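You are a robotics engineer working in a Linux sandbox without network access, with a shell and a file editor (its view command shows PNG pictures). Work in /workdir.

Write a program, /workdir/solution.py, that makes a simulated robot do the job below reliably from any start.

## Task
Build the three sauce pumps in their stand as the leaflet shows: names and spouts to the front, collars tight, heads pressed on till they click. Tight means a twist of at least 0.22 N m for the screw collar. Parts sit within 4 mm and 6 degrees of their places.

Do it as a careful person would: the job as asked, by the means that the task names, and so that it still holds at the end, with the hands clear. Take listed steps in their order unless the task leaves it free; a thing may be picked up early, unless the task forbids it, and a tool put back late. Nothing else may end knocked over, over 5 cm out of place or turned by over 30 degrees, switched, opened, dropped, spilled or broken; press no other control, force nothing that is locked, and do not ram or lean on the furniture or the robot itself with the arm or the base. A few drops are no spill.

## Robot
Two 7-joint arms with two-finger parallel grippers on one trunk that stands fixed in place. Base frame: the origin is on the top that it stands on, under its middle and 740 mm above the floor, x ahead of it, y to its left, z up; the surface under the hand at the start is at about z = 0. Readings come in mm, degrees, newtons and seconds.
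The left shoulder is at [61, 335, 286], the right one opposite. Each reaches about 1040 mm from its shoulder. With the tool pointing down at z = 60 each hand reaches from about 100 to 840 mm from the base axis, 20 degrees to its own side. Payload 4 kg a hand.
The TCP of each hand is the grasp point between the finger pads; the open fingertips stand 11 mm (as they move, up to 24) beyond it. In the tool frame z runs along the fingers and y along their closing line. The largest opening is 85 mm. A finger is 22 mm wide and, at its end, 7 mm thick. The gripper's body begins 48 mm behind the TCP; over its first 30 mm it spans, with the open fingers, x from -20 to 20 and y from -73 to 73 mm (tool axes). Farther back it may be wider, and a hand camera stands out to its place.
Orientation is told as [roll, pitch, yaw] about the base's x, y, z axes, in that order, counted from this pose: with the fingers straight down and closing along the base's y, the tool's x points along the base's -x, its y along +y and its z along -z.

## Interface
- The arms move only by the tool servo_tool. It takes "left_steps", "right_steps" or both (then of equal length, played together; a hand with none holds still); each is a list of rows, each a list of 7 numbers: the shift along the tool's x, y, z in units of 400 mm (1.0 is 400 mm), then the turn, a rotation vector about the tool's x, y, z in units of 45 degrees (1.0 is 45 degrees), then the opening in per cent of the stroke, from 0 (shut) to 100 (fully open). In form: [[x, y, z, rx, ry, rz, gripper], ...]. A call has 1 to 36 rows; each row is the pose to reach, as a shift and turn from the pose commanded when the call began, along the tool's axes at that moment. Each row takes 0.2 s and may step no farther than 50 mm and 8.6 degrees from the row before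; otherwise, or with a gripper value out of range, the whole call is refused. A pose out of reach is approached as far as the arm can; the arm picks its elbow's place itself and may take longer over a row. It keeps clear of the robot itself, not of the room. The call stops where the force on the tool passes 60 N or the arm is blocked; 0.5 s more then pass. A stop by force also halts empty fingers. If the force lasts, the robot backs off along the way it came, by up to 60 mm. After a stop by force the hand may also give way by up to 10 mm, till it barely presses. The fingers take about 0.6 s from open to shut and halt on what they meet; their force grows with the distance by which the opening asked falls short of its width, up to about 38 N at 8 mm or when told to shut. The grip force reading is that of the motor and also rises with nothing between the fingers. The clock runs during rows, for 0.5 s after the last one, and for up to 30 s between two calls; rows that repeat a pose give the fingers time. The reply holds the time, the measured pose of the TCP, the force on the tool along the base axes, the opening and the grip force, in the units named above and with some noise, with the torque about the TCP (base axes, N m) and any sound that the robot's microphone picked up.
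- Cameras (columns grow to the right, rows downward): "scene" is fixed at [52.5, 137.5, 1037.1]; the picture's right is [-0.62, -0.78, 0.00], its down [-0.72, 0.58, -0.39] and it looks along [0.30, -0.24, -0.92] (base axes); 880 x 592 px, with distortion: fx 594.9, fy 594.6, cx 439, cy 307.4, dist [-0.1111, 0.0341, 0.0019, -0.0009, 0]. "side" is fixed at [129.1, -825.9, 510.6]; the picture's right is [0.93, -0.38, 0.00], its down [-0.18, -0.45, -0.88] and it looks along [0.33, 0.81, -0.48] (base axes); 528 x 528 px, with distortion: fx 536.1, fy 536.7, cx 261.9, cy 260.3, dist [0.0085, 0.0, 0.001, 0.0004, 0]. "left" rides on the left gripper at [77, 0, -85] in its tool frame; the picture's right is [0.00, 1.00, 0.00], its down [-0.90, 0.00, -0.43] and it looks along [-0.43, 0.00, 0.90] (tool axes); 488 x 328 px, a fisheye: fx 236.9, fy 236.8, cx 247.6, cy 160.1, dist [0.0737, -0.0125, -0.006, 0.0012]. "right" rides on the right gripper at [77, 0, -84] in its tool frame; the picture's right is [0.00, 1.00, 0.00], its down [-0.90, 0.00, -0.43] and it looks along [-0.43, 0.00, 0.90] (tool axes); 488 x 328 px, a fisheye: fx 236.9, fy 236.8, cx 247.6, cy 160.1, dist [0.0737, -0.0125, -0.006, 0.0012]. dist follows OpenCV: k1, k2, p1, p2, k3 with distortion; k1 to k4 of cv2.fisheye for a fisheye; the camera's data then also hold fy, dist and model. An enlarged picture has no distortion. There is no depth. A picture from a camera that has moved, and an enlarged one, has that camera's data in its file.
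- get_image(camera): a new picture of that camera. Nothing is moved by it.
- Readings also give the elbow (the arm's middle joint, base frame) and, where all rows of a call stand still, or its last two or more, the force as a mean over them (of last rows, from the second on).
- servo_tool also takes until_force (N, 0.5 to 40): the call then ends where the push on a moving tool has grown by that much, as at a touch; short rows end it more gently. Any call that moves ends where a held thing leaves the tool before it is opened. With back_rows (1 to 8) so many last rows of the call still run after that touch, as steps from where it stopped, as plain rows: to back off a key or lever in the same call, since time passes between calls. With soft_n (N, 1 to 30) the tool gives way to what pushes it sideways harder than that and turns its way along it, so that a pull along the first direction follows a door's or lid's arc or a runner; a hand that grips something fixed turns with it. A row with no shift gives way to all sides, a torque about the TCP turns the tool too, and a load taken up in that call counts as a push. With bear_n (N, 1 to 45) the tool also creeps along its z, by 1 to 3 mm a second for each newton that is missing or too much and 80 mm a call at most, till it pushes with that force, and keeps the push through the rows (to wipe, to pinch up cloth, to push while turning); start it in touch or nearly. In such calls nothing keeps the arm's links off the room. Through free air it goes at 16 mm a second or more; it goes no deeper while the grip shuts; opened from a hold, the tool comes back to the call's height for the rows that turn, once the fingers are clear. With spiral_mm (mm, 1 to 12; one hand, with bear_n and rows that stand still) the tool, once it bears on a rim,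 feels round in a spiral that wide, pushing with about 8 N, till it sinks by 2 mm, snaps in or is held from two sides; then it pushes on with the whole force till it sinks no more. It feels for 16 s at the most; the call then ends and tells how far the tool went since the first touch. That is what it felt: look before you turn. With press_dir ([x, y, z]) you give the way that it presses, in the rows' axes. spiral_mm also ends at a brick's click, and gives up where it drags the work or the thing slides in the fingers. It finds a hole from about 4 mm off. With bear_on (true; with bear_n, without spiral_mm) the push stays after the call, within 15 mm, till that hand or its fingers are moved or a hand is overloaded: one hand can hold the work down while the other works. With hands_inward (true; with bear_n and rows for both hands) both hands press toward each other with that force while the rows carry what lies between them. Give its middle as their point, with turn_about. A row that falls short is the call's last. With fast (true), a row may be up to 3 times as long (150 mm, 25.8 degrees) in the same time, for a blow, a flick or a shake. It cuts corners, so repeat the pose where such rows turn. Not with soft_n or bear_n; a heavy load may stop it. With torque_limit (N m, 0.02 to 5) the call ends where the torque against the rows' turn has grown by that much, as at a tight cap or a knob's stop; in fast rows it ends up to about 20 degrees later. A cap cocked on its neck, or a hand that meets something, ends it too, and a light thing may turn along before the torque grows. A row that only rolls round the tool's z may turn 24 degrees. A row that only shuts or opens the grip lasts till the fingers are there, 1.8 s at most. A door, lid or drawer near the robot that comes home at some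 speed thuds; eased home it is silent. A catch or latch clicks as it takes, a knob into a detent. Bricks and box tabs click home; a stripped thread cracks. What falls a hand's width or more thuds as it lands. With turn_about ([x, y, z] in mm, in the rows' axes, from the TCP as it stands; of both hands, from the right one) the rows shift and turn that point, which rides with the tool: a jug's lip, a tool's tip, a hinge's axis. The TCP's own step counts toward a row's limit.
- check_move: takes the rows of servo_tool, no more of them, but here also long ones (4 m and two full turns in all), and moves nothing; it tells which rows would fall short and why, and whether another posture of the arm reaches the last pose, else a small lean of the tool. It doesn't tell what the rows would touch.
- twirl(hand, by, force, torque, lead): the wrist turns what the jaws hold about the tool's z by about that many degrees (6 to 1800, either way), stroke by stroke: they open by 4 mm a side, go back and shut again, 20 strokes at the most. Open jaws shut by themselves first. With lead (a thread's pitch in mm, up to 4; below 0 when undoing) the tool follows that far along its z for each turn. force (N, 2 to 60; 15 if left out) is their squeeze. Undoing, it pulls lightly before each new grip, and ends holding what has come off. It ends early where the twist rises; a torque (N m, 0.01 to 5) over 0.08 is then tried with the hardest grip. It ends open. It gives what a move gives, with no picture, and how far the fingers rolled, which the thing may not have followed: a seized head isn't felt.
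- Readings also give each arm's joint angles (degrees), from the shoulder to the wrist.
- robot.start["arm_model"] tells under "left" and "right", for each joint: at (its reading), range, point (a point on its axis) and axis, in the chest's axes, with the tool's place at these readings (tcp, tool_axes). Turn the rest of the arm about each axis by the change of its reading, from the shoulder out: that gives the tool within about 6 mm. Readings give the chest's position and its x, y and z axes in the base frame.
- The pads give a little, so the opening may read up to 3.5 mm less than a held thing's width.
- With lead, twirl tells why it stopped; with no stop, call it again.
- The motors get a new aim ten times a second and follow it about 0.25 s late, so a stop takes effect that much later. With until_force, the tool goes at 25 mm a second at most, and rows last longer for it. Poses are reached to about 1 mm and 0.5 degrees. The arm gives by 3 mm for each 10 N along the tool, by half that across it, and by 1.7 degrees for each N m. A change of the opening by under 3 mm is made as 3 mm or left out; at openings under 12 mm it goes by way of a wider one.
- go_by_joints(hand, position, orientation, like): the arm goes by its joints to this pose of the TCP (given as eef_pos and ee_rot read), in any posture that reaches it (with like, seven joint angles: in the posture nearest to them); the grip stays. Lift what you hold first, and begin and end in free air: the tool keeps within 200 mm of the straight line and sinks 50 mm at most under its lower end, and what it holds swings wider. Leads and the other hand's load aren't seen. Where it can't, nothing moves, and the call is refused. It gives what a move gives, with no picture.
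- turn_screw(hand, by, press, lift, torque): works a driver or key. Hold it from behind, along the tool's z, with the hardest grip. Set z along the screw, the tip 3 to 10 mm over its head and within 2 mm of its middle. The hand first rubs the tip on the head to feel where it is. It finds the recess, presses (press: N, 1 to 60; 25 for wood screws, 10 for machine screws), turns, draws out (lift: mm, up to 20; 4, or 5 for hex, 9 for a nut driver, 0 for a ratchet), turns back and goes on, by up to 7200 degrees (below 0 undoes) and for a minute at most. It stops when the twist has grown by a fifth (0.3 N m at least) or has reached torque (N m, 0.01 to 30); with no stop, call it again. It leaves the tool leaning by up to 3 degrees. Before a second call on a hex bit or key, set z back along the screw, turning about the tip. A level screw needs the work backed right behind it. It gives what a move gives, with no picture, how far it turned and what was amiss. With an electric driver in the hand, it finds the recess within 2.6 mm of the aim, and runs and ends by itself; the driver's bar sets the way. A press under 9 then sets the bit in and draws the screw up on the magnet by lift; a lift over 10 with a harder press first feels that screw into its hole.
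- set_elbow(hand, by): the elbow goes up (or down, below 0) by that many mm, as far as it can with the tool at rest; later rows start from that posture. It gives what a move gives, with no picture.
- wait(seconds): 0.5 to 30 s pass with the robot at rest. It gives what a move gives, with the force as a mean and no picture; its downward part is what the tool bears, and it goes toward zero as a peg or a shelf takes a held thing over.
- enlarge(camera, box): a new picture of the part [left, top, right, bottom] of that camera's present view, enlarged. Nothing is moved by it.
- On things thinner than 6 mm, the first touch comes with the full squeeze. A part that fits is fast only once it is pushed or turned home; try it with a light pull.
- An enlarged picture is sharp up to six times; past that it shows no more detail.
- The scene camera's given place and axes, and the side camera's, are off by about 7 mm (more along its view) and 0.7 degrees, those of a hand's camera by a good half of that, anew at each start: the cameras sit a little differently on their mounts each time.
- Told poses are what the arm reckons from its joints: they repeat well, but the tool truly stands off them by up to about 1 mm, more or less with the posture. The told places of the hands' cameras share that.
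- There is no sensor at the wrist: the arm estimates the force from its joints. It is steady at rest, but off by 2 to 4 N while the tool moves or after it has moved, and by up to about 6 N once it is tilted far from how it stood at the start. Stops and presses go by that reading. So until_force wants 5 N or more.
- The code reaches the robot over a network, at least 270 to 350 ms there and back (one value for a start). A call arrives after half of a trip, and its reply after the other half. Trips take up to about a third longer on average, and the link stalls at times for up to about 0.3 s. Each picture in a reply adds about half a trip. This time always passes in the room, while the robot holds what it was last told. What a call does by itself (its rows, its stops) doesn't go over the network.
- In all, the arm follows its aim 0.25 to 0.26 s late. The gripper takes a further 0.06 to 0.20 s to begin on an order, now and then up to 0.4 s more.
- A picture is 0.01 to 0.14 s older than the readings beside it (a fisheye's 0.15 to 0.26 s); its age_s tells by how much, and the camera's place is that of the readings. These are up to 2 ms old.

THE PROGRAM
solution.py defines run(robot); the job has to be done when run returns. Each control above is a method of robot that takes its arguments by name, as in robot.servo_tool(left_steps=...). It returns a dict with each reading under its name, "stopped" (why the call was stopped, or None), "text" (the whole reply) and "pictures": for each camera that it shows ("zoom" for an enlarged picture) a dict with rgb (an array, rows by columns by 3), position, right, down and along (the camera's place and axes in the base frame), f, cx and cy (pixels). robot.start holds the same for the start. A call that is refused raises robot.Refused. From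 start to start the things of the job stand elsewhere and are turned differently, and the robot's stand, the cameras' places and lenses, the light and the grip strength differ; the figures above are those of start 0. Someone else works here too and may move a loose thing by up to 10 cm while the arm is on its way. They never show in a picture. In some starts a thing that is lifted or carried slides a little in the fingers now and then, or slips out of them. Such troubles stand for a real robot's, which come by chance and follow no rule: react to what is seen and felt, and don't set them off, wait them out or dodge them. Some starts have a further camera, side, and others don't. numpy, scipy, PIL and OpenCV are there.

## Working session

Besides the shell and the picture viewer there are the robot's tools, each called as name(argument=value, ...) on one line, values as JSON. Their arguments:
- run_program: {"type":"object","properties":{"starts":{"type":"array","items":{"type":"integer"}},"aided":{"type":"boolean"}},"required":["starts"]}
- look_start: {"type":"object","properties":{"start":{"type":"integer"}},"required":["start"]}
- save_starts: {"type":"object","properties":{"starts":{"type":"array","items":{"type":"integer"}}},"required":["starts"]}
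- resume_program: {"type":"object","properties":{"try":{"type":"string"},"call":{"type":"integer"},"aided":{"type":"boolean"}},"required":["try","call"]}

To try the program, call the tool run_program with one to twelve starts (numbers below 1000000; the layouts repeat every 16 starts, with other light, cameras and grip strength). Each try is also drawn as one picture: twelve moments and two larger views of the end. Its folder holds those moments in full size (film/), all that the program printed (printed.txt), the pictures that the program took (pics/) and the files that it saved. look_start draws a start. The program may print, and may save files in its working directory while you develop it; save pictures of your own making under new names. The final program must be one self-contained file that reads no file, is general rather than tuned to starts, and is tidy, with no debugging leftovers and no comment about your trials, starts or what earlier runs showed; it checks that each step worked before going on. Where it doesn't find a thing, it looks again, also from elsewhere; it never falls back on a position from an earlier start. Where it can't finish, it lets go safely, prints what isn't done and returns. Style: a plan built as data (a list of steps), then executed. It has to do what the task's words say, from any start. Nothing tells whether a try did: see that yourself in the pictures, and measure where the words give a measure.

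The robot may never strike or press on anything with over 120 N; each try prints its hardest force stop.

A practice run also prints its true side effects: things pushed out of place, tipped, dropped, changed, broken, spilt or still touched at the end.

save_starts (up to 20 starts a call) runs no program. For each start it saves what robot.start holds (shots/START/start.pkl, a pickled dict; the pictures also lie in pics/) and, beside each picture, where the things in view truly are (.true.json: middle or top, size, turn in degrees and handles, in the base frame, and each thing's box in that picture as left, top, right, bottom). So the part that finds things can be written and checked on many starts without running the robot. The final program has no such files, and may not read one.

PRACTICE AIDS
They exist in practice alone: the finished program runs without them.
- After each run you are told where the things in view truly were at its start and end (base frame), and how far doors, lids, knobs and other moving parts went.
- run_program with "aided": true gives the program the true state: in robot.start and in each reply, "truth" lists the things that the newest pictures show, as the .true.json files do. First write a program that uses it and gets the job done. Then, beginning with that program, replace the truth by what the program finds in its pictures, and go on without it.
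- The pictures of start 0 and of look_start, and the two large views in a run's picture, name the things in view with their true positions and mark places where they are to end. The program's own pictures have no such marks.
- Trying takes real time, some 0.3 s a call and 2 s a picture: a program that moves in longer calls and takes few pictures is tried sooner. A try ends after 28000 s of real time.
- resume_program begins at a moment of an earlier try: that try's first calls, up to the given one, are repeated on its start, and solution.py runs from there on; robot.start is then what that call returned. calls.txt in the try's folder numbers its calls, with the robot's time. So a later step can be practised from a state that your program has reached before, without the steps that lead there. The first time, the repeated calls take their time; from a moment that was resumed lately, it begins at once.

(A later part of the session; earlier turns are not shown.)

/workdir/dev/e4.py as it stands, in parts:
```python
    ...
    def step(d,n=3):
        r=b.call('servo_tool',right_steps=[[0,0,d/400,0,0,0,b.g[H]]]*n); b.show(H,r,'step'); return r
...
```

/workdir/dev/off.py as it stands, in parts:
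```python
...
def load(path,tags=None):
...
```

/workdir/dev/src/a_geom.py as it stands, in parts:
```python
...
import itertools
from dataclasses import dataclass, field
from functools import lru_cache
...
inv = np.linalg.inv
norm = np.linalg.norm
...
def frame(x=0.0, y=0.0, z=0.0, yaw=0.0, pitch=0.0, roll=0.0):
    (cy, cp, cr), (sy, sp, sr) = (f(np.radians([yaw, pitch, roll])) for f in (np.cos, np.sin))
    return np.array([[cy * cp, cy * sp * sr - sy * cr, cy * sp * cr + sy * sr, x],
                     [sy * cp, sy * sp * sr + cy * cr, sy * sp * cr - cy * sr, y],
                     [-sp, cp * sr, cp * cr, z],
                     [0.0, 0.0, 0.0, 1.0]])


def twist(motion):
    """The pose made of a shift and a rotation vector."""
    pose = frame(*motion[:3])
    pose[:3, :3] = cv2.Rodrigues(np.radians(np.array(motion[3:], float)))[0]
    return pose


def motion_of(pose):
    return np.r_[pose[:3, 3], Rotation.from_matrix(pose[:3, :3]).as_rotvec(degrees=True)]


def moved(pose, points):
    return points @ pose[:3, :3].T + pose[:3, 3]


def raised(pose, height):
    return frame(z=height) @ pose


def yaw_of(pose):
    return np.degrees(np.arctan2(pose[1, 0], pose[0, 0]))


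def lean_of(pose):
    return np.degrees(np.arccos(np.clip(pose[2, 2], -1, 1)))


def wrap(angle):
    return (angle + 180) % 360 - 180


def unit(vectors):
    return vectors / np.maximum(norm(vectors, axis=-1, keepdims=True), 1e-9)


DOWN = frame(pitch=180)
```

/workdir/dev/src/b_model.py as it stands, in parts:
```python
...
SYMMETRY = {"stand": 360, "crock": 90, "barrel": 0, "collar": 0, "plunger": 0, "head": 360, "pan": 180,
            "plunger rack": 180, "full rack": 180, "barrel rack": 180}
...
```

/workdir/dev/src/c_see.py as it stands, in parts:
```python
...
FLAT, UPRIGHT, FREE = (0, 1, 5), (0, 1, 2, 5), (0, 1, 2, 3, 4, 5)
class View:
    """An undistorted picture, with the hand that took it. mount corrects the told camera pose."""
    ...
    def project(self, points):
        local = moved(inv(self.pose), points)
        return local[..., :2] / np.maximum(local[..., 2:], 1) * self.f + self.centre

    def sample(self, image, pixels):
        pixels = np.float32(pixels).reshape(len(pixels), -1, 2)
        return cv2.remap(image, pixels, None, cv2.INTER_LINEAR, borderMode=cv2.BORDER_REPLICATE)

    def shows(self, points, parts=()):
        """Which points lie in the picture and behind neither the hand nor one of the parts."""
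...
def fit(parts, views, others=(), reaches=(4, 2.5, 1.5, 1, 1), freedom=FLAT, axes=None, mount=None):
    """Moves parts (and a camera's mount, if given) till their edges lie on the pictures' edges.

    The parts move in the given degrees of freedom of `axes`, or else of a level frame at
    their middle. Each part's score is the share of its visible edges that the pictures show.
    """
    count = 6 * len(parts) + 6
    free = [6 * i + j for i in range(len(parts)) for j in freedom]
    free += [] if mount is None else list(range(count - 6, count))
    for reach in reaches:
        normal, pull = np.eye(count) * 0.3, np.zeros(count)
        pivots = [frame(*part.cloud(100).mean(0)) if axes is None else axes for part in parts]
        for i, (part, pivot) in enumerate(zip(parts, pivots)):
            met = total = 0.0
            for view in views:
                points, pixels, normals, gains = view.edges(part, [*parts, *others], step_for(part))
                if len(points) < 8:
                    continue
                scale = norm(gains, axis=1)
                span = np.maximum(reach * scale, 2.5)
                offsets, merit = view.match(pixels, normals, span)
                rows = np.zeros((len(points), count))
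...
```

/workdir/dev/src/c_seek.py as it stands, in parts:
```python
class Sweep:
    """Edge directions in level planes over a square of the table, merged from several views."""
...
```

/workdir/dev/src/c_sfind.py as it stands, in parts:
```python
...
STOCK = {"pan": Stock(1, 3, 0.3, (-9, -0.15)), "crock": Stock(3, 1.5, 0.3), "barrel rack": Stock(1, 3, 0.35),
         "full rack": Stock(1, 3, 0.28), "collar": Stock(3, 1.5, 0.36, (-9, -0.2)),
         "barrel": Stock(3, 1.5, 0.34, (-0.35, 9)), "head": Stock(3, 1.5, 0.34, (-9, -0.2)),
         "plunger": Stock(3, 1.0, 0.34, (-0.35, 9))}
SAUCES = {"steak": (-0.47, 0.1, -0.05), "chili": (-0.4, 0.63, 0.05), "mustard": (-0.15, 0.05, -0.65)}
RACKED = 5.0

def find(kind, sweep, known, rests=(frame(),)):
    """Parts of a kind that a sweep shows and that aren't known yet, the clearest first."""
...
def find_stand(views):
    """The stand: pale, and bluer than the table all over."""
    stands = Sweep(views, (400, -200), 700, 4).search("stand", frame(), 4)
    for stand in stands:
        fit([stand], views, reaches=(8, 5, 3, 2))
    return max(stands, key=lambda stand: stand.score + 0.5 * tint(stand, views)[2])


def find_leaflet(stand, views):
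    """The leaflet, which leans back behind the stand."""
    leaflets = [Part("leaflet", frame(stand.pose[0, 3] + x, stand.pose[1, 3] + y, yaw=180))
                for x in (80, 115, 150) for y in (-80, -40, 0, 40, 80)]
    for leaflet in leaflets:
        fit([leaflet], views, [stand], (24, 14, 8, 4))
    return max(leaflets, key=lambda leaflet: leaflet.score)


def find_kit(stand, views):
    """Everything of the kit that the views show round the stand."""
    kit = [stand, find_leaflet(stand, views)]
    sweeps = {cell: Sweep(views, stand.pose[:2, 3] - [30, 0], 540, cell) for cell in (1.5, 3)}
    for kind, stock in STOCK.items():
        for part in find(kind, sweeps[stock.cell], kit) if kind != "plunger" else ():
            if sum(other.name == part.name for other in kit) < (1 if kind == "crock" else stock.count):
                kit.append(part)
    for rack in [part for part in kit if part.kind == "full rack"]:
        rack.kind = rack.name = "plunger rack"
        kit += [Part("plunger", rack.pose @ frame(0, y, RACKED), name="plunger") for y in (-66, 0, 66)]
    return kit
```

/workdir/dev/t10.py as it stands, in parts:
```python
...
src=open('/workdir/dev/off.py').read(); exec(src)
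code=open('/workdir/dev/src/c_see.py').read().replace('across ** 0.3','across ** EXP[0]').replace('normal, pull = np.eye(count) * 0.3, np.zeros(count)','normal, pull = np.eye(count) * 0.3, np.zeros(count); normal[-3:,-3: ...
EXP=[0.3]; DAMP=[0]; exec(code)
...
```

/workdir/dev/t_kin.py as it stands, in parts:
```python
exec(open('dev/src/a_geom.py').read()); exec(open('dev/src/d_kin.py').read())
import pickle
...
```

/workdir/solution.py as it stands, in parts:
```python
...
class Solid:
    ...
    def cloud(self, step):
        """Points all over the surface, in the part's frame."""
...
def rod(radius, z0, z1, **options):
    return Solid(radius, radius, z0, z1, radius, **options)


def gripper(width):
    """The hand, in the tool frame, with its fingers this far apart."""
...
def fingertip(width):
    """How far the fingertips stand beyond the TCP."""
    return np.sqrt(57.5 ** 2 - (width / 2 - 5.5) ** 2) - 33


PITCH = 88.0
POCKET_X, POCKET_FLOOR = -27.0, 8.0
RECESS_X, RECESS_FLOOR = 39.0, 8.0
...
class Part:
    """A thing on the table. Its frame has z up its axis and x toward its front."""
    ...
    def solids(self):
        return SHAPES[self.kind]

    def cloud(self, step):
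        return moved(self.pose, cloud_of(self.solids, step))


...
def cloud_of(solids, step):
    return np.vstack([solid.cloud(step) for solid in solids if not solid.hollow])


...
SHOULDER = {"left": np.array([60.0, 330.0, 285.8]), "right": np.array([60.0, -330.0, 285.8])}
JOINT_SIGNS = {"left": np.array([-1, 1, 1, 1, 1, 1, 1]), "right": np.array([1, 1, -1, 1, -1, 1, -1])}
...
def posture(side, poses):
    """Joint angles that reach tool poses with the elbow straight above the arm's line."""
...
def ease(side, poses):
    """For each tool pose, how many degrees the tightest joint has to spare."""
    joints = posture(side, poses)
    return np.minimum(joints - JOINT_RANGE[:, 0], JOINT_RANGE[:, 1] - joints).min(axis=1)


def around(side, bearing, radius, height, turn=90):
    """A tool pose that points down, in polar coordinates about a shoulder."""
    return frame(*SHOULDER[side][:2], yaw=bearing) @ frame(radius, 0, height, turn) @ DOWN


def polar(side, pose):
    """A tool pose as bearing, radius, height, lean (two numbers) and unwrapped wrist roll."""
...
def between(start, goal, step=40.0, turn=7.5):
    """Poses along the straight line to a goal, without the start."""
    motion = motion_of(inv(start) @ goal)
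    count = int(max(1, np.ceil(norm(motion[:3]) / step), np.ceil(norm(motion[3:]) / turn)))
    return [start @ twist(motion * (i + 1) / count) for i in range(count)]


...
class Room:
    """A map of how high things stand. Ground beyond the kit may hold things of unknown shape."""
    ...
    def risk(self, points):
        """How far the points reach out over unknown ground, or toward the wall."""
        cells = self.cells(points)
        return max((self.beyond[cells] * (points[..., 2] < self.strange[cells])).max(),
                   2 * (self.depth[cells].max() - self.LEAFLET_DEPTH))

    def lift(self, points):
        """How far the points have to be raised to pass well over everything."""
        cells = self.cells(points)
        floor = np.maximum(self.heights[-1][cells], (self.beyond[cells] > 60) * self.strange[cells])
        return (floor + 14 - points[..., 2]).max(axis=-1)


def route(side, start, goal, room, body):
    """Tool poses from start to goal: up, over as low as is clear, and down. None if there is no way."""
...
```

```bash
cd /workdir && df -h . | tail -1 && python3 - <<'EOF'
p='dev/src/c_see.py'; s=open(p).read()
s=s.replace('''    free = [6 * i + j for i in range(len(parts)) for j in freedom]
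    free += [] if mount is None else list(range(count - 6, count))
    for reach in reaches:
''','''    for reach in reaches:
        free = [6 * i + j for i in range(len(parts)) for j in freedom]
        if mount is not None:
            free += range(count - 6, count if reach < 5 else count - 3)
''')
s+='''

def best_fit(part, views, others, starts, **options):
    """A copy of the part, fitted from the best of several starting poses."""
    copies = [replace(part, pose=start) for start in starts]
    for copy in copies:
        fit([copy], views, [other for other in others if other is not part], **options)
    return max(copies, key=lambda copy: copy.score)


def near(pose, spread):
    return [frame(x, y) @ pose for x, y in spread * np.array([[0, 0], [1, 0], [-1, 0], [0, 1], [0, -1]])]


def calibrate(mount, parts, views):
    """Finds how a camera truly sits on its hand, from views of the same parts all round."""
    results = []
    for shift in np.vstack([np.zeros(3), np.diag([5, 5, 8]), np.diag([-5, -5, -8])]):
        mount[:], copies = frame(*shift), [replace(part) for part in parts]
        fit(copies, views, reaches=(16, 12, 12, 8, 8, 6, 4, 3, 2, 1.5, 1, 1), mount=mount)
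        results.append((sum(copy.score for copy in copies), mount.copy(), copies))
    _, mount[:], copies = max(results, key=lambda result: result[0])
    for part, copy in zip(parts, copies):
        part.pose = copy.pose if copy.score > 0.4 else part.pose
'''
open(p,'w').write(s)
p='dev/src/a_geom.py'; s=open(p).read()
s=s.replace('dataclass, field','dataclass, replace')
open(p,'w').write(s)
p='dev/src/c_sfind.py'; s=open(p).read()
a=s.index('def find_leaflet'); b=s.index('def find_kit')
s=s[:a]+'''def find_leaflet(stand, views):
    """The leaflet, which leans back behind the stand."""
    starts = [frame(stand.pose[0, 3] + x, stand.pose[1, 3] + y, yaw=180)
              for x in (80, 105, 130, 155) for y in (-75, -45, -15, 15, 45, 75)]
    return best_fit(Part("leaflet", None, name="leaflet"), views, [stand], starts, reaches=(20, 12, 7, 4))


'''+s[b:]
s=s.replace('''        fit([stand], views, reaches=(8, 5, 3, 2))
''','''        fit([stand], views, reaches=(8, 5, 3, 2))
        stand.name = "stand"
''')
s+='''

def lettering(face, view, parts):
    """How strongly a crock's face, given as the crock's frame turned to it, shows upright strokes."""
    grid = np.stack(np.meshgrid(28.0, np.arange(-19, 19, 0.4), np.arange(*NAME_BAND, 0.8)), -1)[:, 0]
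    points = moved(face, grid)
    if view.shows(points[::4, ::3].reshape(-1, 3), parts).mean() < 0.7:
        return np.nan
    patch = cv2.GaussianBlur(view.sample(view.tones, view.project(points)), (0, 0), 1.2)
    return float(np.median(np.abs(patch[3:] - patch[:-3]).sum(2).max(1)))
'''
s=s.replace('RACKED = 5.0','RACKED, NAME_BAND = 5.0, (28, 54)')
open(p,'w').write(s)
EOF
cat > dev/src/f_arm.py <<'EOF'


# ---------------------------------------------------------------------------------- arms

STROKE = 85.0


class Setback(Exception):
    """An attempt has failed; the step may be tried again."""


class Arm:
    """One arm with its gripper and its camera. grasp is the tool's pose in its load's frame."""

    def __init__(self, robot, side):
        self.robot, self.side, self.readings = robot, side, robot.start
        self.opening = STROKE
        self.lens = robot.start["pictures"][side]
        camera = np.eye(4)
        camera[:3] = np.array([self.lens[key] for key in ("right", "down", "along", "position")]).T
        self.camera, self.mount = inv(self.pose) @ camera, np.eye(4)
        self.load, self.grasp = None, None

    def reading(self, name):
        return np.array(self.readings[f"{self.side}_{name}"], float)

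    @property
    def pose(self):
        return frame(*self.reading("eef_pos"), *self.reading("ee_rot")[::-1]) @ DOWN

    @property
    def width(self):
        return float(self.reading("width"))

    @property
    def body(self):
        """Points on the hand and on what it holds, in the tool frame."""
        points = [cloud_of(gripper(round(self.width)), 12)]
        if self.load is None:
            return np.vstack([*points, cloud_of(gripper(round(self.opening)), 12)])
        return np.vstack([*points, moved(inv(self.grasp), cloud_of(self.load.solids, 12))])

    def call(self, control, **arguments):
        """Uses a control of the robot; returns why it stopped early, if it did."""
        try:
            self.readings = getattr(self.robot, control)(**arguments)
        except self.robot.Refused as refusal:
            raise Setback(f"{control} was refused: {refusal}") from None
        if self.load is not None:
            self.load.pose = self.pose @ inv(self.grasp)
        return self.readings["stopped"]

    def follow(self, poses, **options):
        base, stopped = self.pose, None
        while poses and not stopped:
            motions = list(itertools.takewhile(lambda motion: norm(motion[3:]) < 160,
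                                               (motion_of(inv(base) @ pose) for pose in poses[:36])))
            rows = [[*(motion[:3] / 400).tolist(), *(motion[3:] / 45).tolist(),
                     float(100 * self.opening / STROKE)] for motion in motions]
            stopped = self.call("servo_tool", **{f"{self.side}_steps": rows}, **options)
            base, poses = poses[len(rows) - 1], poses[len(rows):]
        return stopped

    def line(self, goal, step=30.0, **options):
        return self.follow(between(self.pose, goal, step), **options)

    def shift(self, offset):
        return self.line(frame(*offset) @ self.pose)

    def open(self, opening):
        self.opening = float(np.clip(opening, 0, STROKE))
        return self.follow([self.pose])

    def travel(self, goal, room):
        poses = route(self.side, self.pose, goal, room, self.body)
        if poses is None:
            raise Setback(f"the {self.side} arm finds no clear way")
        stopped = self.follow(poses)
        if stopped or norm(motion_of(inv(goal) @ self.pose)) > 8:
            raise Setback(f"the {self.side} arm stopped on its way: {stopped or 'out of reach'}")
        if abs(self.reading("joint angles")[2]) > 35 and abs(posture(self.side, goal)[0, 6]) < 140:
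            self.call("set_elbow", hand=self.side, by=300)

    def straighten(self):
        """Rises clear of the table and, if the arm is twisted, takes its usual posture."""
        self.shift([0, 0, max(340 - self.pose[2, 3], 0)])
        usual = JOINT_SIGNS[self.side] * posture(self.side, self.pose)[0]
        if np.abs(self.reading("joint angles") - usual)[:4].max() > 55:
            bearing, radius = polar(self.side, self.pose)[:2]
            self.shift(frame(yaw=bearing)[:3, 0] * (370 - radius))
            goal = around(self.side, bearing, 370, 340)
            self.call("go_by_joints", hand=self.side, position=goal[:3, 3].tolist(),
                      orientation=[0.0, 0.0, float(yaw_of(goal @ DOWN))],
                      like=(JOINT_SIGNS[self.side] * posture(self.side, goal)[0]).tolist())

    def align(self, goal, height):
        """Comes down toward this height over a goal in short moves, each mending the last one's error."""
        for extra in (9, 6, 4, 2, 0):
            if self.line(raised(goal, height + extra), 5, until_force=8):
                return
            if extra < 9 and norm((self.pose - goal)[:2, 3]) < 0.45:
                return

    def lower(self, goal, beyond=0.0):
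        """Comes down on a goal till it touches something; returns the height that is left."""
        self.line(raised(goal, -beyond), 3, until_force=7)
        return (self.pose - goal)[2, 3]

    def press(self, goal, force):
        """Pushes straight down to a goal and a little more, with at most this force, then eases off.

        Returns the height that is left, and whether a click was heard.
        """
        start, rest = self.pose, self.reading("contact_force")
        ordered, clicked, firm = np.zeros(3), False, 0
        while firm < 3 and -ordered[2] < 60:
            push, error = self.reading("contact_force") - rest, (goal - self.pose)[:3, 3]
            if push[2] > force or error[2] > 3:
                break
            offset = np.r_[np.clip(0.6 * error[:2] + 0.25 * push[:2], -2, 2), -2.5]
            ordered += offset
            stopped = self.shift(offset)
            clicked |= any(sound in self.readings["text"] for sound in ("snap", "click"))
            firm += (self.pose - goal)[2, 3] < 1.5
            if stopped:
                return (self.pose - goal)[2, 3], clicked
        left = (self.pose - goal)[2, 3]
        self.line(frame(*((self.pose - start)[:3, 3] - ordered)) @ self.pose, 8)
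        return left, clicked

    def picture(self, box):
        picture = self.robot.enlarge(camera=self.side, box=[int(v) for v in box])["pictures"]["zoom"]
        return View(picture, self.mount, self.pose, self.width)

    def look(self, points, margin=12):
        """An enlarged picture round some points of the room."""
        local = moved(inv(self.pose @ self.camera @ self.mount), points)
        angle = np.arctan2(norm(local[:, :2], axis=1), local[:, 2])[:, None]
        bent = angle * np.polyval([*self.lens["dist"][::-1], 1], np.minimum(angle, 1.3) ** 2)
        size = np.array(self.lens["rgb"].shape[1::-1])
        pixels = np.clip(unit(local[:, :2]) * bent * self.lens["f"] + [self.lens["cx"], self.lens["cy"]], 0, size)
        side = np.clip(np.ptp(pixels, axis=0).max() + 2 * margin, 80, size.min())
        corner = np.clip((pixels.min(0) + pixels.max(0) - side) / 2, 0, size - side)
        return self.picture([*corner, *(corner + side)])
EOF
cat > dev/src/g_hold.py <<'EOF'


# -------------------------------------------------------------------------------- grasps

@dataclass(frozen=True)
class Hold:
    """How a kind of part is gripped and set in. Heights count from the part's foot."""
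    width: float
    points: tuple
    lowest: float
    turns: tuple
    seat: float
    entry: float
    perch: float = 0.0
    clearance: float = 9.0


ALL_ROUND = tuple(range(0, 360, 15))
HOLDS = {
    "crock": Hold(56, ((0, 0, 50),), 40, (0, 90, 180, 270), seat=POCKET_FLOOR, entry=18),
    "barrel": Hold(19.4, ((0, 0, 81),), 73, ALL_ROUND, seat=18, entry=68),
    "collar": Hold(47, ((0, 0, 9),), 2.5, ALL_ROUND, seat=75.5, entry=19, perch=4.4),
    "plunger": Hold(12, ((0, 0, 34),), 24.5, ALL_ROUND, seat=88, entry=20, perch=13),
    "head": Hold(26, ((0, 0, 10),), 3, (0, 180, -15, 15, 165, 195, -30, 30, 150, 210), seat=130, entry=8, perch=5),
    "pan": Hold(1.5, tuple(itertools.product((18.4, -18.4), (44, -44), (13,))), 8, (90, 270),
                seat=RECESS_FLOOR, entry=5),
}
LEANS = (0, 12, -12, 24, -24, 36, -36, 45, -45, 57, -57)


def grasps_of(part):
    """Tool poses in the part's frame, each as deep as the part and the table allow."""
    hold = HOLDS[part.kind]
    for point, turn, lean in itertools.product(hold.points, hold.turns, LEANS):
        centred = frame(*point, yaw=turn, pitch=lean) @ DOWN
        depths = [(pose[2, 3] - floor - 11 * abs(pose[2, 0])) / max(-pose[2, 2], 0.1)
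                  for pose, floor in ((centred, hold.lowest), (part.pose @ centred, 2.2))]
        if min(depths) > -6 and (part.pose @ centred)[2, 2] < -0.5:
            yield centred @ frame(z=min(*depths, 12) - fingertip(hold.width))


def strain(side, tool, body, room, rise=0.0):
    """How awkward a tool pose is, for the arm and among the things; infinite if it can't be taken."""
    spare = ease(side, [tool, raised(tool, rise)]).min()
    if spare < 2:
        return np.inf
    points = moved(tool, body)
    gap, roll = room.gap(points), abs(posture(side, tool)[0, 6])
    return 60 / spare + 40 / gap + room.risk(points) / 4 + max(roll - 125, 0) / 3 if gap else np.inf


def transfers(side, part, goals, room):
    """The ways to carry a part to one of some goals, as (cost, grasp, goal)."""
    hold, known = HOLDS[part.kind], {}
    hands = [np.vstack([cloud_of(gripper(round(hold.width + extra)), 10) for extra in (0, 2 * clearance)])
             for clearance in (hold.clearance, 4)]
    for grasp in grasps_of(part):
        tool = part.pose @ grasp
        first = strain(side, tool, hands[0], room, 70) + (180 - lean_of(grasp)) / 2
        for goal in goals if first < np.inf else ():
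            key = (np.round(goal @ grasp, 1) + 0).tobytes()
            if key not in known:
                known[key] = (strain(side, goal @ grasp, hands[1], room, hold.entry + 40),
                              posture(side, goal @ grasp)[0, 6])
            if known[key][0] < np.inf:
                yield first + known[key][0] + abs(known[key][1]) / 60, grasp, goal


def alike(kind, pose):
    """The poses in which a part looks the same as in this one."""
    period = 360 if kind == "crock" else SYMMETRY[kind] or 15
    return [pose @ frame(yaw=yaw) for yaw in range(0, 360, period)]
EOF
cat > dev/src/h_job.py <<'EOF'


# ------------------------------------------------------------------------------- the plan

@dataclass(frozen=True)
class Step:
    """One part of the leaflet: what it is, where it goes in the stand, and how it's made fast."""
    kind: str
    name: str
    pump: str
    place: tuple
    fastening: str = ""

    def __str__(self):
        return f"{self.pump} {self.kind}"


PUMPS = (("steak", -PITCH), ("chili", 0.0), ("mustard", PITCH))
LAYERS = (("crock", ""), ("barrel", ""), ("collar", "screw"), ("plunger", "push"), ("head", "push"))
PLAN = [*(Step(kind, sauce if kind == "crock" else kind, sauce, (POCKET_X, y, HOLDS[kind].seat), fastening)
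          for kind, fastening in LAYERS for sauce, y in PUMPS),
        Step("pan", "pan", "drip", (RECESS_X, 0.0, RECESS_FLOOR))]

GUIDES = {"barrel": "crock", "collar": "barrel", "plunger": "barrel", "head": "plunger"}
TIGHT_TORQUE, THREAD_PITCH = 0.3, 3.0
ATTEMPTS, SEEN = 7, 0.3
PARKING = {"left": 65, "right": -70}
SURVEY = {"left": (-50, -20, 10), "right": (-75, -45, -15, 15, 45, 75)}
ORBIT = ((55, 150, 100), (100, 200, 130), (150, 150, -10), (-150, 220, 30), (-100, 150, 110), (-55, 220, 40))


# ------------------------------------------------------------------------------ the bench

class Bench:
    """The arms and what is known of the table: finding things and getting about."""

    def __init__(self, robot):
        self.arms = [Arm(robot, side) for side in ("left", "right")]
        self.kit = []

    @property
    def stand(self):
        return self.kit[0]

    def room(self, *without):
        return Room(self.kit, [*without, *(arm.load for arm in self.arms)])

    def park(self, arm):
        goal = around(arm.side, PARKING[arm.side], 340, 320)
        if norm((arm.pose - goal)[:3, 3]) > 20:
            arm.travel(goal, self.room())

    def go(self, arm, goal):
        for other in self.arms:
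            if other is not arm:
                self.park(other)
        arm.travel(goal, self.room())

    def vantage(self, arm, poses):
        """The first of some tool poses that is clear and easy to take, if any is."""
        room = self.room()
        costs = [strain(arm.side, pose, arm.body, room) + 4 * rank for rank, pose in enumerate(poses)
                 for pose in [pose]]
        costs = [cost if room.gap(moved(pose, arm.body)) >= 8 else np.inf for cost, pose in zip(costs, poses)]
        return poses[int(np.argmin(costs))] if min(costs) < 60 else None

    def peek(self, arm, tool, height):
        """Goes over a tool pose, set back so that the camera looks straight at what lies under it."""
        room = self.room()
        poses = [raised(tool, height) @ frame(-back) for back in (60, 45, 25, 0)]
        poses = [raised(pose, max(room.lift(moved(pose, arm.body)), 0)) for pose in poses]
        pose = self.vantage(arm, poses)
        self.go(arm, poses[-1] if pose is None else pose)

    def scan(self, radius=420):
        """Views of the whole table from high above."""
        views = []
        for arm in self.arms:
            for bearing in SURVEY[arm.side]:
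                self.go(arm, around(arm.side, bearing, radius, 320))
                views += [arm.picture([30, 0, 260, 230]), arm.picture([228, 0, 458, 230])]
        return views

    def orbit(self, arm, centre):
        """Views of one spot from all round it."""
        bearing, views = polar(arm.side, frame(*centre) @ DOWN)[0], []
        for turn, height, back in ORBIT:
            pose = self.vantage(arm, [frame(*centre, height + extra, bearing + turn) @ frame(-back) @ DOWN
                                      for extra in (0, 40, 80)])
            if pose is not None:
                self.go(arm, pose)
                views += [arm.look(moved(frame(*centre), rod(radius, 0, 20).cloud(30))) for radius in (150, 55)]
        return views

    def survey(self):
        """Finds the kit, and on the way how each camera sits on its hand."""
        for arm in self.arms:
            arm.straighten()
        for radius in (420, 340, 500):
            scanned = self.scan(radius)
            stand = find_stand(scanned)
            if stand.score > 0.22:
                break
        else:
            raise Setback("the stand is nowhere to be seen")
        self.kit, views = [stand, find_leaflet(stand, scanned)], []
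        for arm in sorted(self.arms, key=lambda arm: norm(SHOULDER[arm.side] - stand.pose[:3, 3])):
            spoke = stand.pose[:2, 3] - [20, 0] - SHOULDER[arm.side][:2]
            centre = SHOULDER[arm.side][:2] + spoke * min(1, 540 / norm(spoke))
            close = self.orbit(arm, centre)
            marks = sorted((part for part in self.kit if part.kind not in ("leaflet", "plunger")),
                           key=lambda part: norm(part.pose[:2, 3] - centre))
            calibrate(arm.mount, marks[:3], close)
            views += close + [view for view in scanned if view.mount is arm.mount]
            self.kit = find_kit(stand, views)
            fit([part for part in self.kit if part.kind not in ("leaflet", "plunger")],
                [view for view in views if view.mount is arm.mount], self.kit[1:2], (2, 1.5, 1), mount=arm.mount)
            fit(self.kit[:1] + self.kit[2:], views, self.kit[1:2], (2, 1.5, 1))

    def refit(self, part, views, spread=3.0):
        """Corrects a part's pose from close views; tells whether they show it."""
        found = best_fit(part, views, self.kit, near(part.pose, spread))
        if len(views) > 1:
            tipped = [found.pose @ frame(z=40) @ twist([0, 0, 0, *turn[:2, 3], 0]) @ frame(z=-40)
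                      for turn in near(frame(), 7)]
            loose = best_fit(part, views, self.kit, tipped, freedom=FREE, reaches=(6, 4, 2.5, 1.5, 1, 1))
            found = loose if loose.score > found.score + 0.06 else found
        if found.score > SEEN:
            part.pose, part.score = found.pose, found.score
        return found.score > SEEN

    def seek(self, part):
        """Looks for a part round the spot where it was last, and then all over the table."""
        known = [other for other in self.kit if other is not part]
        last, views = part.pose[:2, 3], []
        for half in (170, 540):
            views += self.overview(last) if half < 200 else self.scan(460)
            sweep = Sweep(views, last if half < 200 else self.stand.pose[:2, 3], half, STOCK[part.kind].cell)
            for found in find(part.kind, sweep, known, RESTS[part.kind]):
                if found.name == part.name:
                    part.pose, part.score = found.pose, found.score
                    return
        raise Setback("it is nowhere to be seen")

    def overview(self, spot):
        """Views of a spot and its surroundings from three sides."""
        arm = min(self.arms, key=lambda arm: abs(norm(spot - SHOULDER[arm.side][:2]) - 420))
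        bearing, radius = polar(arm.side, frame(*spot) @ DOWN)[:2]
        views = []
        for turn in (50, 130, -90):
            pose = self.vantage(arm, [around(arm.side, bearing, reach, height, turn) for height in (230, 320)
                                      for reach in (np.clip(radius, 300, 620), np.clip(radius, 350, 500))])
            if pose is not None:
                self.go(arm, pose)
                views += [arm.picture([40, 0, 280, 240]), arm.picture([208, 0, 448, 240])]
        return views

    def find_name(self, crock):
        """Looks at a crock's faces and turns its frame so that x points out of the one with the name."""
        arm = min(self.arms, key=lambda arm: abs(norm(crock.pose[:2, 3] - SHOULDER[arm.side][:2]) - 430))
        arm.opening, strokes = STROKE, np.full(4, np.nan)
        faces = [crock.pose @ frame(yaw=90 * quarter) for quarter in range(4)]
        rolls = [polar(arm.side, face @ frame(70, 0, 100, 180) @ DOWN)[5] for face in faces]
        for quarter in np.argsort(rolls):
            pose = self.vantage(arm, [faces[quarter] @ frame(yaw=skew) @ frame(out, 0, height, 180) @ DOWN
                                      for out, height in ((70, 110), (30, 120), (60, 180), (-5, 140))
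                                      for skew in (0, 30, -30)])
            if pose is not None:
                self.go(arm, pose)
                view = arm.look(crock.cloud(100))
                if not self.refit(crock, [view]):
                    crock.score = 0
                    raise Setback("it is not where it was")
                strokes[quarter] = lettering(crock.pose @ frame(yaw=90 * quarter), view, self.kit)
        self.name_from(crock, strokes)

    def name_from(self, crock, strokes):
        unseen = np.flatnonzero(np.isnan(strokes))
        if len(unseen) < 3 and np.nanmax(strokes) > 2.5 * np.nanmin(strokes):
            quarter = np.nanargmax(strokes)
        elif len(unseen) == 1:
            quarter = unseen[0]
        else:
            raise Setback("its name can't be made out")
        crock.pose = crock.pose @ frame(yaw=90 * quarter)


RESTS = {kind: (frame(),) for kind in HOLDS}
RESTS["plunger"] += (frame(z=RACKED),)


# -------------------------------------------------------------------------------- the job

class Job(Bench):
    """Carries out the plan."""

    def __init__(self, robot):
        super().__init__(robot)
        self.parts, self.named, self.tried, self.first_sight = {}, set(), [], None

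    def perform(self, step):
        """Does one step, with fresh attempts after setbacks; tells whether it is done."""
        self.tried = []
        for _ in range(ATTEMPTS):
            try:
                self.attempt(step)
                return True
            except Setback as setback:
                print(f"{step}: {setback}")
        return False

    def attempt(self, step):
        part = self.part_for(step)
        self.let_go()
        if part.score == 0:
            self.seek(part)
            self.named.discard(part)
        if part.kind == "crock" and part not in self.named:
            self.find_name(part)
            self.named.add(part)
        if not self.is_in(step):
            self.set_in(step, self.fetch(step))
        if step.fastening:
            getattr(self, step.fastening)(step)
        self.check(step)

    def part_for(self, step):
        if step not in self.parts:
            spare = [part for part in self.kit if part.name == step.name and part not in self.parts.values()]
            if not spare:
                spare = [Part(step.kind, self.stand.pose.copy(), name=step.name)]
                self.kit += spare
            self.parts[step] = min(spare, key=lambda part: norm((part.pose - self.stand.pose)[:2, 3]))
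        return self.parts[step]

    def guide(self, step):
        """The part that takes this step's part."""
        return next((part for other, part in self.parts.items()
                     if (other.pump, other.kind) == (step.pump, GUIDES.get(step.kind))), self.stand)

    def seat(self, step):
        """Where a step's part belongs: in the stand, on the axis of the part that takes it."""
        pose, guide = self.stand.pose @ frame(*step.place), self.guide(step)
        if guide is not self.stand:
            pose[:2, 3] = moved(guide.pose, np.array([0, 0, max(solid.z1 for solid in guide.solids)]))[:2]
        return pose

    def misfit(self, step):
        """How far a step's part is from its seat: sideways, in height, and by angle."""
        part = self.parts[step]
        error = min((motion_of(inv(seat) @ part.pose) for seat in alike(step.kind, self.seat(step))),
                    key=lambda motion: abs(motion[5]))
        return norm(error[:2]), error[2], norm(error[3:6 if SYMMETRY[step.kind] else 5])

    def is_in(self, step):
        aside, height, angle = self.misfit(step)
        return aside < 3 and height < HOLDS[step.kind].perch + 2.5 and angle < 5

    # Picking up

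    def best_transfer(self, part, goals):
        room, ways = self.room(part), []
        for arm in self.arms:
            idle = norm((arm.pose - self.stand.pose)[:2, 3]) / 100
            for cost, grasp, goal in transfers(arm.side, part, goals, room):
                again = sum(other is arm and np.trace((part.pose @ grasp)[:3, :3].T @ tool[:3, :3]) > 2.6
                            for other, tool in self.tried)
                ways.append((cost + idle + 25 * again, arm, grasp, goal))
        return min(ways, key=lambda way: way[0], default=(None,) * 4)[1:]

    def free_spots(self, part):
        """Upright poses on bare table between the arms."""
        room = self.room(part)
        space = rod(max(part.solids[0].half_y, 30) + 15, 5, 10).cloud(6)
        spots = sorted(itertools.product(range(200, 480, 25), range(-250, 251, 25)),
                       key=lambda spot: np.hypot(spot[0] - 330, spot[1]))
        return [frame(*spot) for spot in spots if room.gap(space + [*spot, 0]) >= 14][:3]

    def fetch(self, step):
        """Picks a step's part up so that it can be set in, if need be by way of the table."""
        part = self.parts[step]
        for _ in range(3):
            arm, grasp, goal = self.best_transfer(part, alike(part.kind, self.seat(step)))
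            if arm:
                self.pick(arm, part, grasp)
                return arm, inv(self.seat(step)) @ goal
            goals = [spot @ frame(yaw=yaw) for spot in self.free_spots(part) for yaw in range(0, 360, 30)]
            arm, grasp, goal = self.best_transfer(part, goals)
            if arm is None:
                break
            self.pick(arm, part, grasp)
            self.put_down(arm, goal)
        raise Setback("no hand can take it as it lies")

    def pick(self, arm, part, grasp):
        hold, before = HOLDS[part.kind], part.pose
        self.tried.append((arm, part.pose @ grasp))
        arm.opening = hold.width + 2 * hold.clearance
        self.peek(arm, part.pose @ grasp, 60)
        views = [arm.look(part.cloud(100))]
        if self.refit(part, views, 5):
            arm.travel(raised(part.pose @ grasp, 45), self.room(part))
            views.append(arm.look(part.cloud(100)))
        if not self.refit(part, views):
            part.score = 0
            self.tried.pop()
            raise Setback("it is not where it was")
        if norm(motion_of(inv(before) @ part.pose)) > 9:
            self.tried.pop()
            raise Setback("it lies otherwise than it seemed")
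        tool = part.pose @ grasp
        arm.align(tool, 16)
        if arm.lower(tool) < 2.5:
            arm.open(0)
            if abs(arm.width - hold.width) < 3.5:
                error = (inv(tool) @ arm.pose)[:3, 3]
                arm.load, arm.grasp = part, grasp @ frame(error[0], 0, error[2])
                part.pose = arm.pose @ inv(arm.grasp)
                self.first_sight = self.sight_in_hand(arm)
                return
            arm.open(hold.width + 2 * hold.clearance)
        arm.shift([0, 0, 50])
        raise Setback("the fingers did not close on it")

    def sight_in_hand(self, arm):
        """The grasp as the camera sees it, given that a part can only sink and swing between the pads."""
        part, view = arm.load, arm.look(arm.load.cloud(100))
        pads = (arm.pose @ frame(z=fingertip(arm.width) - 8))[:3, 3]
        axes = frame(*pads, yaw=yaw_of(arm.pose @ frame(yaw=90)) - 90)
        starts = [axes @ frame(z=-sink, pitch=swing) @ inv(axes) @ part.pose
                  for sink, swing in ((0, 0), (4, 0), (8, 0), (2, 7), (2, -7))]
        found = best_fit(part, [view], [], starts, freedom=(2, 4), axes=axes)
        return inv(found.pose) @ arm.pose, found.score

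    def holds(self, arm):
        """Whether a hand still has its load; if not, the part counts as lost where it fell."""
        if arm.load is not None and abs(arm.width - HOLDS[arm.load.kind].width) > 3.5:
            arm.load.score, arm.load = 0, None
        return arm.load is not None

    # Setting down

    def set_in(self, step, held):
        (arm, turn), hold, guide = held, HOLDS[step.kind], self.guide(step)
        reach_in = frame(25 * (step.kind == "pan"))
        for _ in range(3):
            self.peek(arm, self.seat(step) @ reach_in @ turn @ arm.grasp, hold.entry + 20)
            self.mend_grasp(arm)
            if not self.refit(guide, [arm.look(guide.cloud(100))], 2):
                raise Setback(f"the {guide.kind} is not where it was")
            tool = self.seat(step) @ turn @ arm.grasp
            arm.travel(raised(self.seat(step) @ reach_in @ turn @ arm.grasp, hold.entry + 14), self.room())
            arm.align(tool, hold.entry + 2)
            left = arm.lower(tool, 3)
            if left > hold.perch + 2 and self.holds(arm):
                arm.follow([arm.pose] * 2, bear_n=10, spiral_mm=4, press_dir=(-tool[2, :3]).tolist())
                left = (arm.pose - tool)[2, 3]
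            if not self.holds(arm):
                raise Setback("it slipped from the fingers")
            if left < hold.perch + 2:
                self.clicked = step.fastening == "push" and arm.press(tool, 24)[1]
                self.release(arm)
                self.last = arm
                return
            print(f"{step}: it stops {left:.0f} mm over its seat")
        raise Setback("it does not go in")

    def mend_grasp(self, arm):
        """Allows for a part that has slid in the fingers."""
        if not self.holds(arm):
            raise Setback("it slipped from the fingers")
        grasp, score = self.sight_in_hand(arm)
        slide = inv(self.first_sight[0]) @ grasp
        if score > 0.6 * self.first_sight[1] and norm(motion_of(slide) / [1, 1, 1, 2, 2, 2]) > 1.2:
            arm.grasp, self.first_sight = arm.grasp @ slide, (grasp, score)

    def put_down(self, arm, goal):
        self.go(arm, raised(goal @ arm.grasp, 22))
        self.mend_grasp(arm)
        arm.lower(goal @ arm.grasp, 8)
        self.release(arm)
        arm.shift([0, 0, 45])

    def release(self, arm):
        arm.load = None
        arm.open(arm.width + 9)

    def let_go(self):
        """Sets what a hand still holds down on the table."""
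        for arm in self.arms:
            if self.holds(arm):
                room = self.room()
                goals = [spot @ frame(yaw=yaw) for spot in self.free_spots(arm.load) for yaw in range(0, 360, 30)]
                self.put_down(arm, min(goals, key=lambda goal: strain(
                    arm.side, raised(goal @ arm.grasp, 22), arm.body, room) + norm(goal @ arm.grasp - arm.pose) / 1e3
                    + norm((goal @ arm.grasp - arm.pose)[:3, :3])))

    # Making fast

    def upright_tool(self, step, height, opening):
        """An arm and its tool pose straight over a step's seat, as near as may be to how it stands."""
        room, hand, ways = self.room(self.parts[step]), cloud_of(gripper(round(opening)), 10), []
        for arm, turn in itertools.product(self.arms, ALL_ROUND):
            tool = self.seat(step) @ frame(z=height, yaw=turn) @ DOWN
            change = motion_of(inv(arm.pose) @ tool)
            ways.append((strain(arm.side, tool, hand, room, 30) + norm(change[:3]) / 20 + norm(change[3:]) / 10,
                         arm, tool))
        cost, arm, tool = min(ways, key=lambda way: way[0])
        if cost == np.inf:
            raise Setback("no hand can get at it")
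        return arm, tool

    def screw(self, step):
        hold, collar = HOLDS["collar"], self.parts[step]
        arm, tool = self.upright_tool(step, hold.lowest + fingertip(hold.width), hold.width + 12)
        tool = raised(tool, np.clip(self.misfit(step)[1], 0, hold.perch))
        arm.opening = hold.width + 12
        if norm(motion_of(inv(tool) @ arm.pose)) > 12:
            self.go(arm, raised(tool, 40))
        arm.line(tool, 5, until_force=8)
        arm.line(tool)
        for _ in range(3):
            stopped = arm.call("twirl", hand=arm.side, by=900, force=20, torque=TIGHT_TORQUE, lead=THREAD_PITCH)
            arm.opening = arm.width
            if stopped:
                break
        collar.pose, self.last = self.seat(step), arm
        if "torque" not in (stopped or ""):
            raise Setback(f"it does not come tight: {stopped}")

    def push(self, step):
        """Presses a part home with the shut fingertips, unless it has clicked already."""
        part = self.parts[step]
        if not self.clicked:
            top = max(solid.z1 for solid in part.solids if not solid.place)
            arm, tool = self.upright_tool(step, {"head": 21, "plunger": 49.7}[step.kind] + fingertip(0), 0)
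            self.go(arm, raised(tool, HOLDS[step.kind].perch + 18))
            arm.open(0)
            arm.align(tool, HOLDS[step.kind].perch + 4)
            arm.lower(tool, 3)
            left, self.last = arm.press(tool, 50)[0], arm
            arm.shift([0, 0, 25])
            arm.opening = STROKE / 2
            if abs(left) > 2:
                raise Setback(f"it stays {left:.0f} mm from home")
        part.pose[2, 3] = step.place[2]

    def check(self, step):
        """Looks at a part from two places and measures how it sits."""
        arm, part = self.last, self.parts[step]
        tool = arm.pose
        self.go(arm, raised(tool, 35))
        views = [arm.look(part.cloud(100))]
        self.peek(arm, tool, 55)
        views.append(arm.look(part.cloud(100)))
        if not self.refit(part, views):
            part.score = 0
            raise Setback("it is not seen in its place")
        aside, height, angle = self.misfit(step)
        if aside > 3 or abs(height) > 2.8 or angle > 5:
            raise Setback(f"it sits {aside:.0f} mm aside, {height:.0f} mm high and {angle:.0f} degrees off")


def run(robot):
    job, todo = Job(robot), list(PLAN)
    try:
        job.survey()
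        while todo and job.perform(todo[0]):
            todo.pop(0)
        job.let_go()
        for arm in job.arms:
            job.park(arm)
    except Setback as setback:
        print(setback)
    print("Not done: " + ", ".join(map(str, todo)) if todo else "All three pumps are built.")
EOF
cat > dev/log.py <<'EOF'


# ---- DEV LOGGING
import pickle, time, builtins, traceback
LOG=open('log.txt','w'); T0=time.time()
def log(*a): builtins.print(*a,file=LOG,flush=True)
def print(*a): builtins.print(*a); log('!!',*a)
np.set_printoptions(precision=1,suppress=True,linewidth=200)
TRUTH=[[]]; OUT=[]; STACK=[]; NC=[0]
KN={'pump stand':'stand','pump barrel':'barrel','pump plunger':'plunger','screw collar':'collar','pump head':'head','drip pan':'pan'}
def tr(part):
    c=[t for t in TRUTH[0] or [] if KN.get(t['name'],'crock')==part.kind]
    if not c: return ''
    mid=moved(part.pose,np.array({'head':[24,0,10.5]}.get(part.kind,[0,0,part.cloud(100)[:,2].max()*0+max(s.z1 for s in part.solids)/2])))
    t=min(c,key=lambda t:norm(np.array(t['centre'])-mid))
    return ' | true-est %s dyaw %.0f tilt %s z %s'%(np.array(t['centre'])-mid,wrap(t['yaw']-90-yaw_of(part.pose)),t['tilt'],t['foot_top_z'])
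def pp(p): return '%s %s yaw %.1f lean %.1f sc %.2f'%(p.name,p.pose[:3,3],yaw_of(p.pose),lean_of(p.pose),p.score)+tr(p)
_call=Arm.call
def call(s,control,**k):
    NC[0]+=1
    r=_call(s,control,**k); rows=k.get(s.side+'_steps')
    log('   #%d'%NC[0],s.side[0],'/'.join(STACK[-2:]),control[:5],len(rows) if rows else '',{a:b for a,b in k.items() if 'steps' not in a and a!='hand'} or '','t %.0f'%s.readings['t'],s.reading('eef_pos'),s.reading('ee_rot'),'F',s.reading('contact_force'),'w',s.width,'q',s.reading('joint angles').round().astype(int),(r or '')[:150])
    ex=[l for l in s.readings['text'].split('\n') if not l.startswith(('left_','right_','t:','chest','truth','stopped in'))]
    if ex: log('        ',str(ex)[:400])
    return r
Arm.call=call
def picture(s,box):
    NC[0]+=1
    r=s.robot.enlarge(camera=s.side,box=[int(v) for v in box]); p=r['pictures']['zoom']; TRUTH[0]=r.get('truth')
    q=dict(p); q['rgb']=cv2.imencode('.jpg',p['rgb'],[1,97,cv2.IMWRITE_JPEG_SAMPLING_FACTOR,cv2.IMWRITE_JPEG_SAMPLING_FACTOR_444])[1]
    OUT.append(dict(n=NC[0],tag='/'.join(STACK),side=s.side,pic=q,tool=s.pose,width=s.width,truth=r.get('truth'),mount=s.mount.copy(),kit=[(p.kind,p.name,p.pose.copy()) for p in JOB[0].kit]))
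    log('   #%d'%NC[0],'picture',len(OUT)-1,'f %.0f'%p['f'])
    return View(p,s.mount,s.pose,s.width)
Arm.picture=picture
JOB=[None]
def wrapm(cls,name,after=None):
    f=getattr(cls,name)
    def g(s,*a,**k):
        STACK.append(name)
        if cls is not Arm: JOB[0]=s
        try: r=f(s,*a,**k)
        finally: STACK.pop()
        if after: after(s,r,*a)
        return r
    setattr(cls,name,g)
def a_survey(s,r):
    TRUTH[0]=s.arms[0].robot.start.get('truth')
    for a in s.arms: log('mount',a.side,motion_of(a.mount).round(2).tolist())
    for p in s.kit: log('kit',pp(p))
wrapm(Bench,'survey',a_survey)
wrapm(Bench,'refit',lambda s,r,p,v,*a:log('  refit',STACK[-1],len(v),r,pp(p)))
wrapm(Bench,'seek',lambda s,r,p:log('  seek',pp(p)))
wrapm(Bench,'find_name',lambda s,r,p:log('  named',pp(p)))
_nf=Bench.name_from
def nf(s,c,st): log('  strokes',(st*100).round(1)); _nf(s,c,st)
Bench.name_from=nf
wrapm(Job,'sight_in_hand',lambda s,r,a:log('  inhand',STACK[-1],motion_of(a.grasp@inv(r[0])),'%.2f'%r[1],pp(a.load)))
wrapm(Job,'best_transfer',lambda s,r,p,g:log('  transfer',r[0] and (r[0].side,'lean %.0f turn %.0f'%(180-lean_of(r[1]),yaw_of(r[1]@DOWN)))))
wrapm(Job,'check',lambda s,r,st:log('  misfit',np.array(s.misfit(st))))
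for n in ('orbit','scan','peek','overview','park'): wrapm(Bench,n)
for n in ('pick','set_in','put_down','screw','push','mend_grasp'): wrapm(Job,n)
for n in ('align','straighten'): wrapm(Arm,n)
for n in ('lower','press'): wrapm(Arm,n,lambda s,r,*a:log('  ->',r))
_perf=Job.perform
def perf(s,step):
    log('==== STEP',step,'real %.0f'%(time.time()-T0)); return _perf(s,step)
Job.perform=perf
_run=run
def run(robot):
    try: _run(robot)
    except Exception: print(traceback.format_exc())
    log('end real %.0f'%(time.time()-T0))
    pickle.dump(dict(views=OUT,truth=robot.start.get('truth')),open('data.pkl','wb'))
EOF
cat > dev/mk.sh <<'EOF'
cd /workdir && cat dev/src/*.py "$@" > solution.py && python3 -m py_compile solution.py && wc -l solution.py
EOF
sed -i 's/name="plunger") for y/0.5, "plunger") for y/' dev/src/c_sfind.py; grep -n '"plunger", rack' dev/src/c_sfind.py; sh dev/mk.sh dev/log.py
```

```text
/dev/vda        252G  2.1G   80G   3% /
68:        kit += [Part("plunger", rack.pose @ frame(0, y, RACKED), 0.5, "plunger") for y in (-66, 0, 66)]
1463 solution.py
```

run_program(starts=[2,7], aided=true)

```text
start 2: the program ran to its end; ended at 1185 s after 586 calls; force stops 0; side effects: none; picture: runs/013_start2/film.png
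truly, at the start (base frame, mm): pump stand middle [454.0, -32.0, 13.0], turned -88.0 degrees; steak crock middle [382.0, 345.0, 39.0], turned 70.0 degrees; pump barrel middle [229.0, -153.0, 45.0], turned 167.0 degrees; pump plunger middle [367.0, -275.0, 30.0], turned -83.0 degrees; chili crock middle [313.0, 79.0, 39.0], turned -63.0 degrees; pump barrel middle [607.0, -299.0, 45.0], turned 168.0 degrees; pump plunger middle [433.0, -267.0, 30.0], turned -83.0 degrees; mustard crock middle [427.0, 177.0, 39.0], turned 149.0 degrees; pump barrel middle [604.0, -370.0, 45.0], turned -39.0 degrees; pump plunger middle [498.0, -258.0, 30.0], turned -83.0 degrees; drip pan middle [151.0, 41.0, 9.0], turned 94.0 degrees; screw collar middle [461.0, 267.0, 9.0], turned 96.0 degrees; pump head middle [311.0, -136.0, 11.0], turned -106.0 degrees; screw collar middle [323.0, 209.0, 9.0], turned 33.0 degrees; pump head middle [388.0, -203.0, 11.0], turned -97.0 degrees; screw collar middle [240.0, 249.0, 9.0], turned -84.0 degrees
truly, at the end (base frame, mm): pump stand middle [454.0, -32.0, 13.0], turned -88.0 degrees; steak crock middle [476.0, 57.0, 47.0], turned -88.0 degrees; pump barrel middle [476.0, 57.0, 63.0], turned 115.0 degrees; pump plunger middle [484.0, -118.0, 113.0], turned -116.0 degrees; chili crock middle [480.0, -30.0, 47.0], turned -88.0 degrees; pump barrel middle [480.0, -31.0, 63.0], turned 76.0 degrees; pump plunger middle [480.0, -31.0, 113.0], turned 31.0 degrees; mustard crock middle [483.0, -119.0, 47.0], turned -87.0 degrees; pump barrel middle [483.0, -118.0, 63.0], turned -117.0 degrees; pump plunger middle [476.0, 57.0, 113.0], turned -12.0 degrees; drip pan middle [151.0, 41.0, 9.0], turned 94.0 degrees; screw collar middle [480.0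, -30.0, 84.0], turned 14.0 degrees; pump head middle [452.0, 56.0, 141.0], turned -88.0 degrees; screw collar middle [476.0, 57.0, 84.0], turned -52.0 degrees; pump head middle [456.0, -31.0, 141.0], turned -89.0 degrees; screw collar middle [483.0, -119.0, 84.0], turned 161.0 degrees
steak crock: it is not where it was
mustard barrel: it lies otherwise than it seemed
steak plunger: it lies otherwise than it seemed
mustard head: no hand can take it as it lies
mustard head: no hand can take it as it lies
mustard head: no hand can take it as it lies
mustard head: no hand can take it as it lies
mustard head: no hand can take it as it lies
mustard head: no hand can take it as it lies
mustard head: no hand can take it as it lies
Not done: mustard head, drip pan

start 7: the program ran to its end; ended at 583 s after 254 calls; force stops 0; side effects: none; picture: runs/013_start7/film.png
truly, at the start (base frame, mm): pump stand middle [376.0, -459.0, 13.0], turned -89.0 degrees; steak crock middle [466.0, -113.0, 39.0], turned 70.0 degrees; pump barrel middle [137.0, -446.0, 45.0], turned 2.0 degrees; pump plunger middle [289.0, -733.0, 30.0], turned -92.0 degrees; chili crock middle [333.0, -274.0, 39.0], turned -79.0 degrees; pump barrel middle [198.0, -773.0, 45.0], turned 55.0 degrees; pump plunger middle [355.0, -735.0, 30.0], turned -92.0 degrees; mustard crock middle [427.0, -250.0, 39.0], turned -54.0 degrees; pump barrel middle [519.0, -807.0, 45.0], turned -27.0 degrees; pump plunger middle [421.0, -737.0, 30.0], turned -92.0 degrees; drip pan middle [231.0, -481.0, 9.0], turned -87.0 degrees; screw collar middle [332.0, -139.0, 9.0], turned -102.0 degrees; pump head middle [221.0, -660.0, 11.0], turned -107.0 degrees; screw collar middle [226.0,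 -243.0, 9.0], turned -96.0 degrees; pump head middle [328.0, -639.0, 11.0], turned -73.0 degrees; screw collar middle [141.0, -228.0, 9.0], turned -66.0 degrees
truly, at the end (base frame, mm): pump stand middle [374.0, -459.0, 13.0], turned -88.0 degrees; steak crock middle [343.0, -54.0, 28.0], turned -60.0 degrees; pump barrel middle [137.0, -446.0, 45.0], turned 2.0 degrees; pump plunger middle [289.0, -733.0, 30.0], turned -92.0 degrees; chili crock middle [333.0, -274.0, 39.0], turned -79.0 degrees; pump barrel middle [198.0, -773.0, 45.0], turned 55.0 degrees; pump plunger middle [355.0, -735.0, 30.0], turned -92.0 degrees; mustard crock middle [427.0, -250.0, 39.0], turned -54.0 degrees; pump barrel middle [519.0, -807.0, 45.0], turned -27.0 degrees; pump plunger middle [421.0, -737.0, 30.0], turned -92.0 degrees; drip pan middle [231.0, -481.0, 9.0], turned -87.0 degrees; screw collar middle [332.0, -139.0, 9.0], turned -102.0 degrees; pump head middle [221.0, -660.0, 11.0], turned -107.0 degrees; screw collar middle [226.0, -243.0, 9.0], turned -96.0 degrees; pump head middle [328.0, -639.0, 11.0], turned -73.0 degrees; screw collar middle [141.0, -228.0, 9.0], turned -66.0 degrees
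steak crock: it stops 21 mm over its seat
steak crock: it stops 19 mm over its seat
steak crock: it stops 20 mm over its seat
steak crock: it does not go in
steak crock: the right arm stopped on its way: out of reach
steak crock: the right arm stopped on its way: out of reach
steak crock: it is not where it was
steak crock: it is nowhere to be seen
steak crock: it is nowhere to be seen
steak crock: it is nowhere to be seen
Not done: steak crock, chili crock, mustard crock, steak barrel, chili barrel, mustard barrel, steak collar, chili collar, mustard collar, steak plunger, chili plunger, mustard plunger, steak head, chili head, mustard head, drip pan
```

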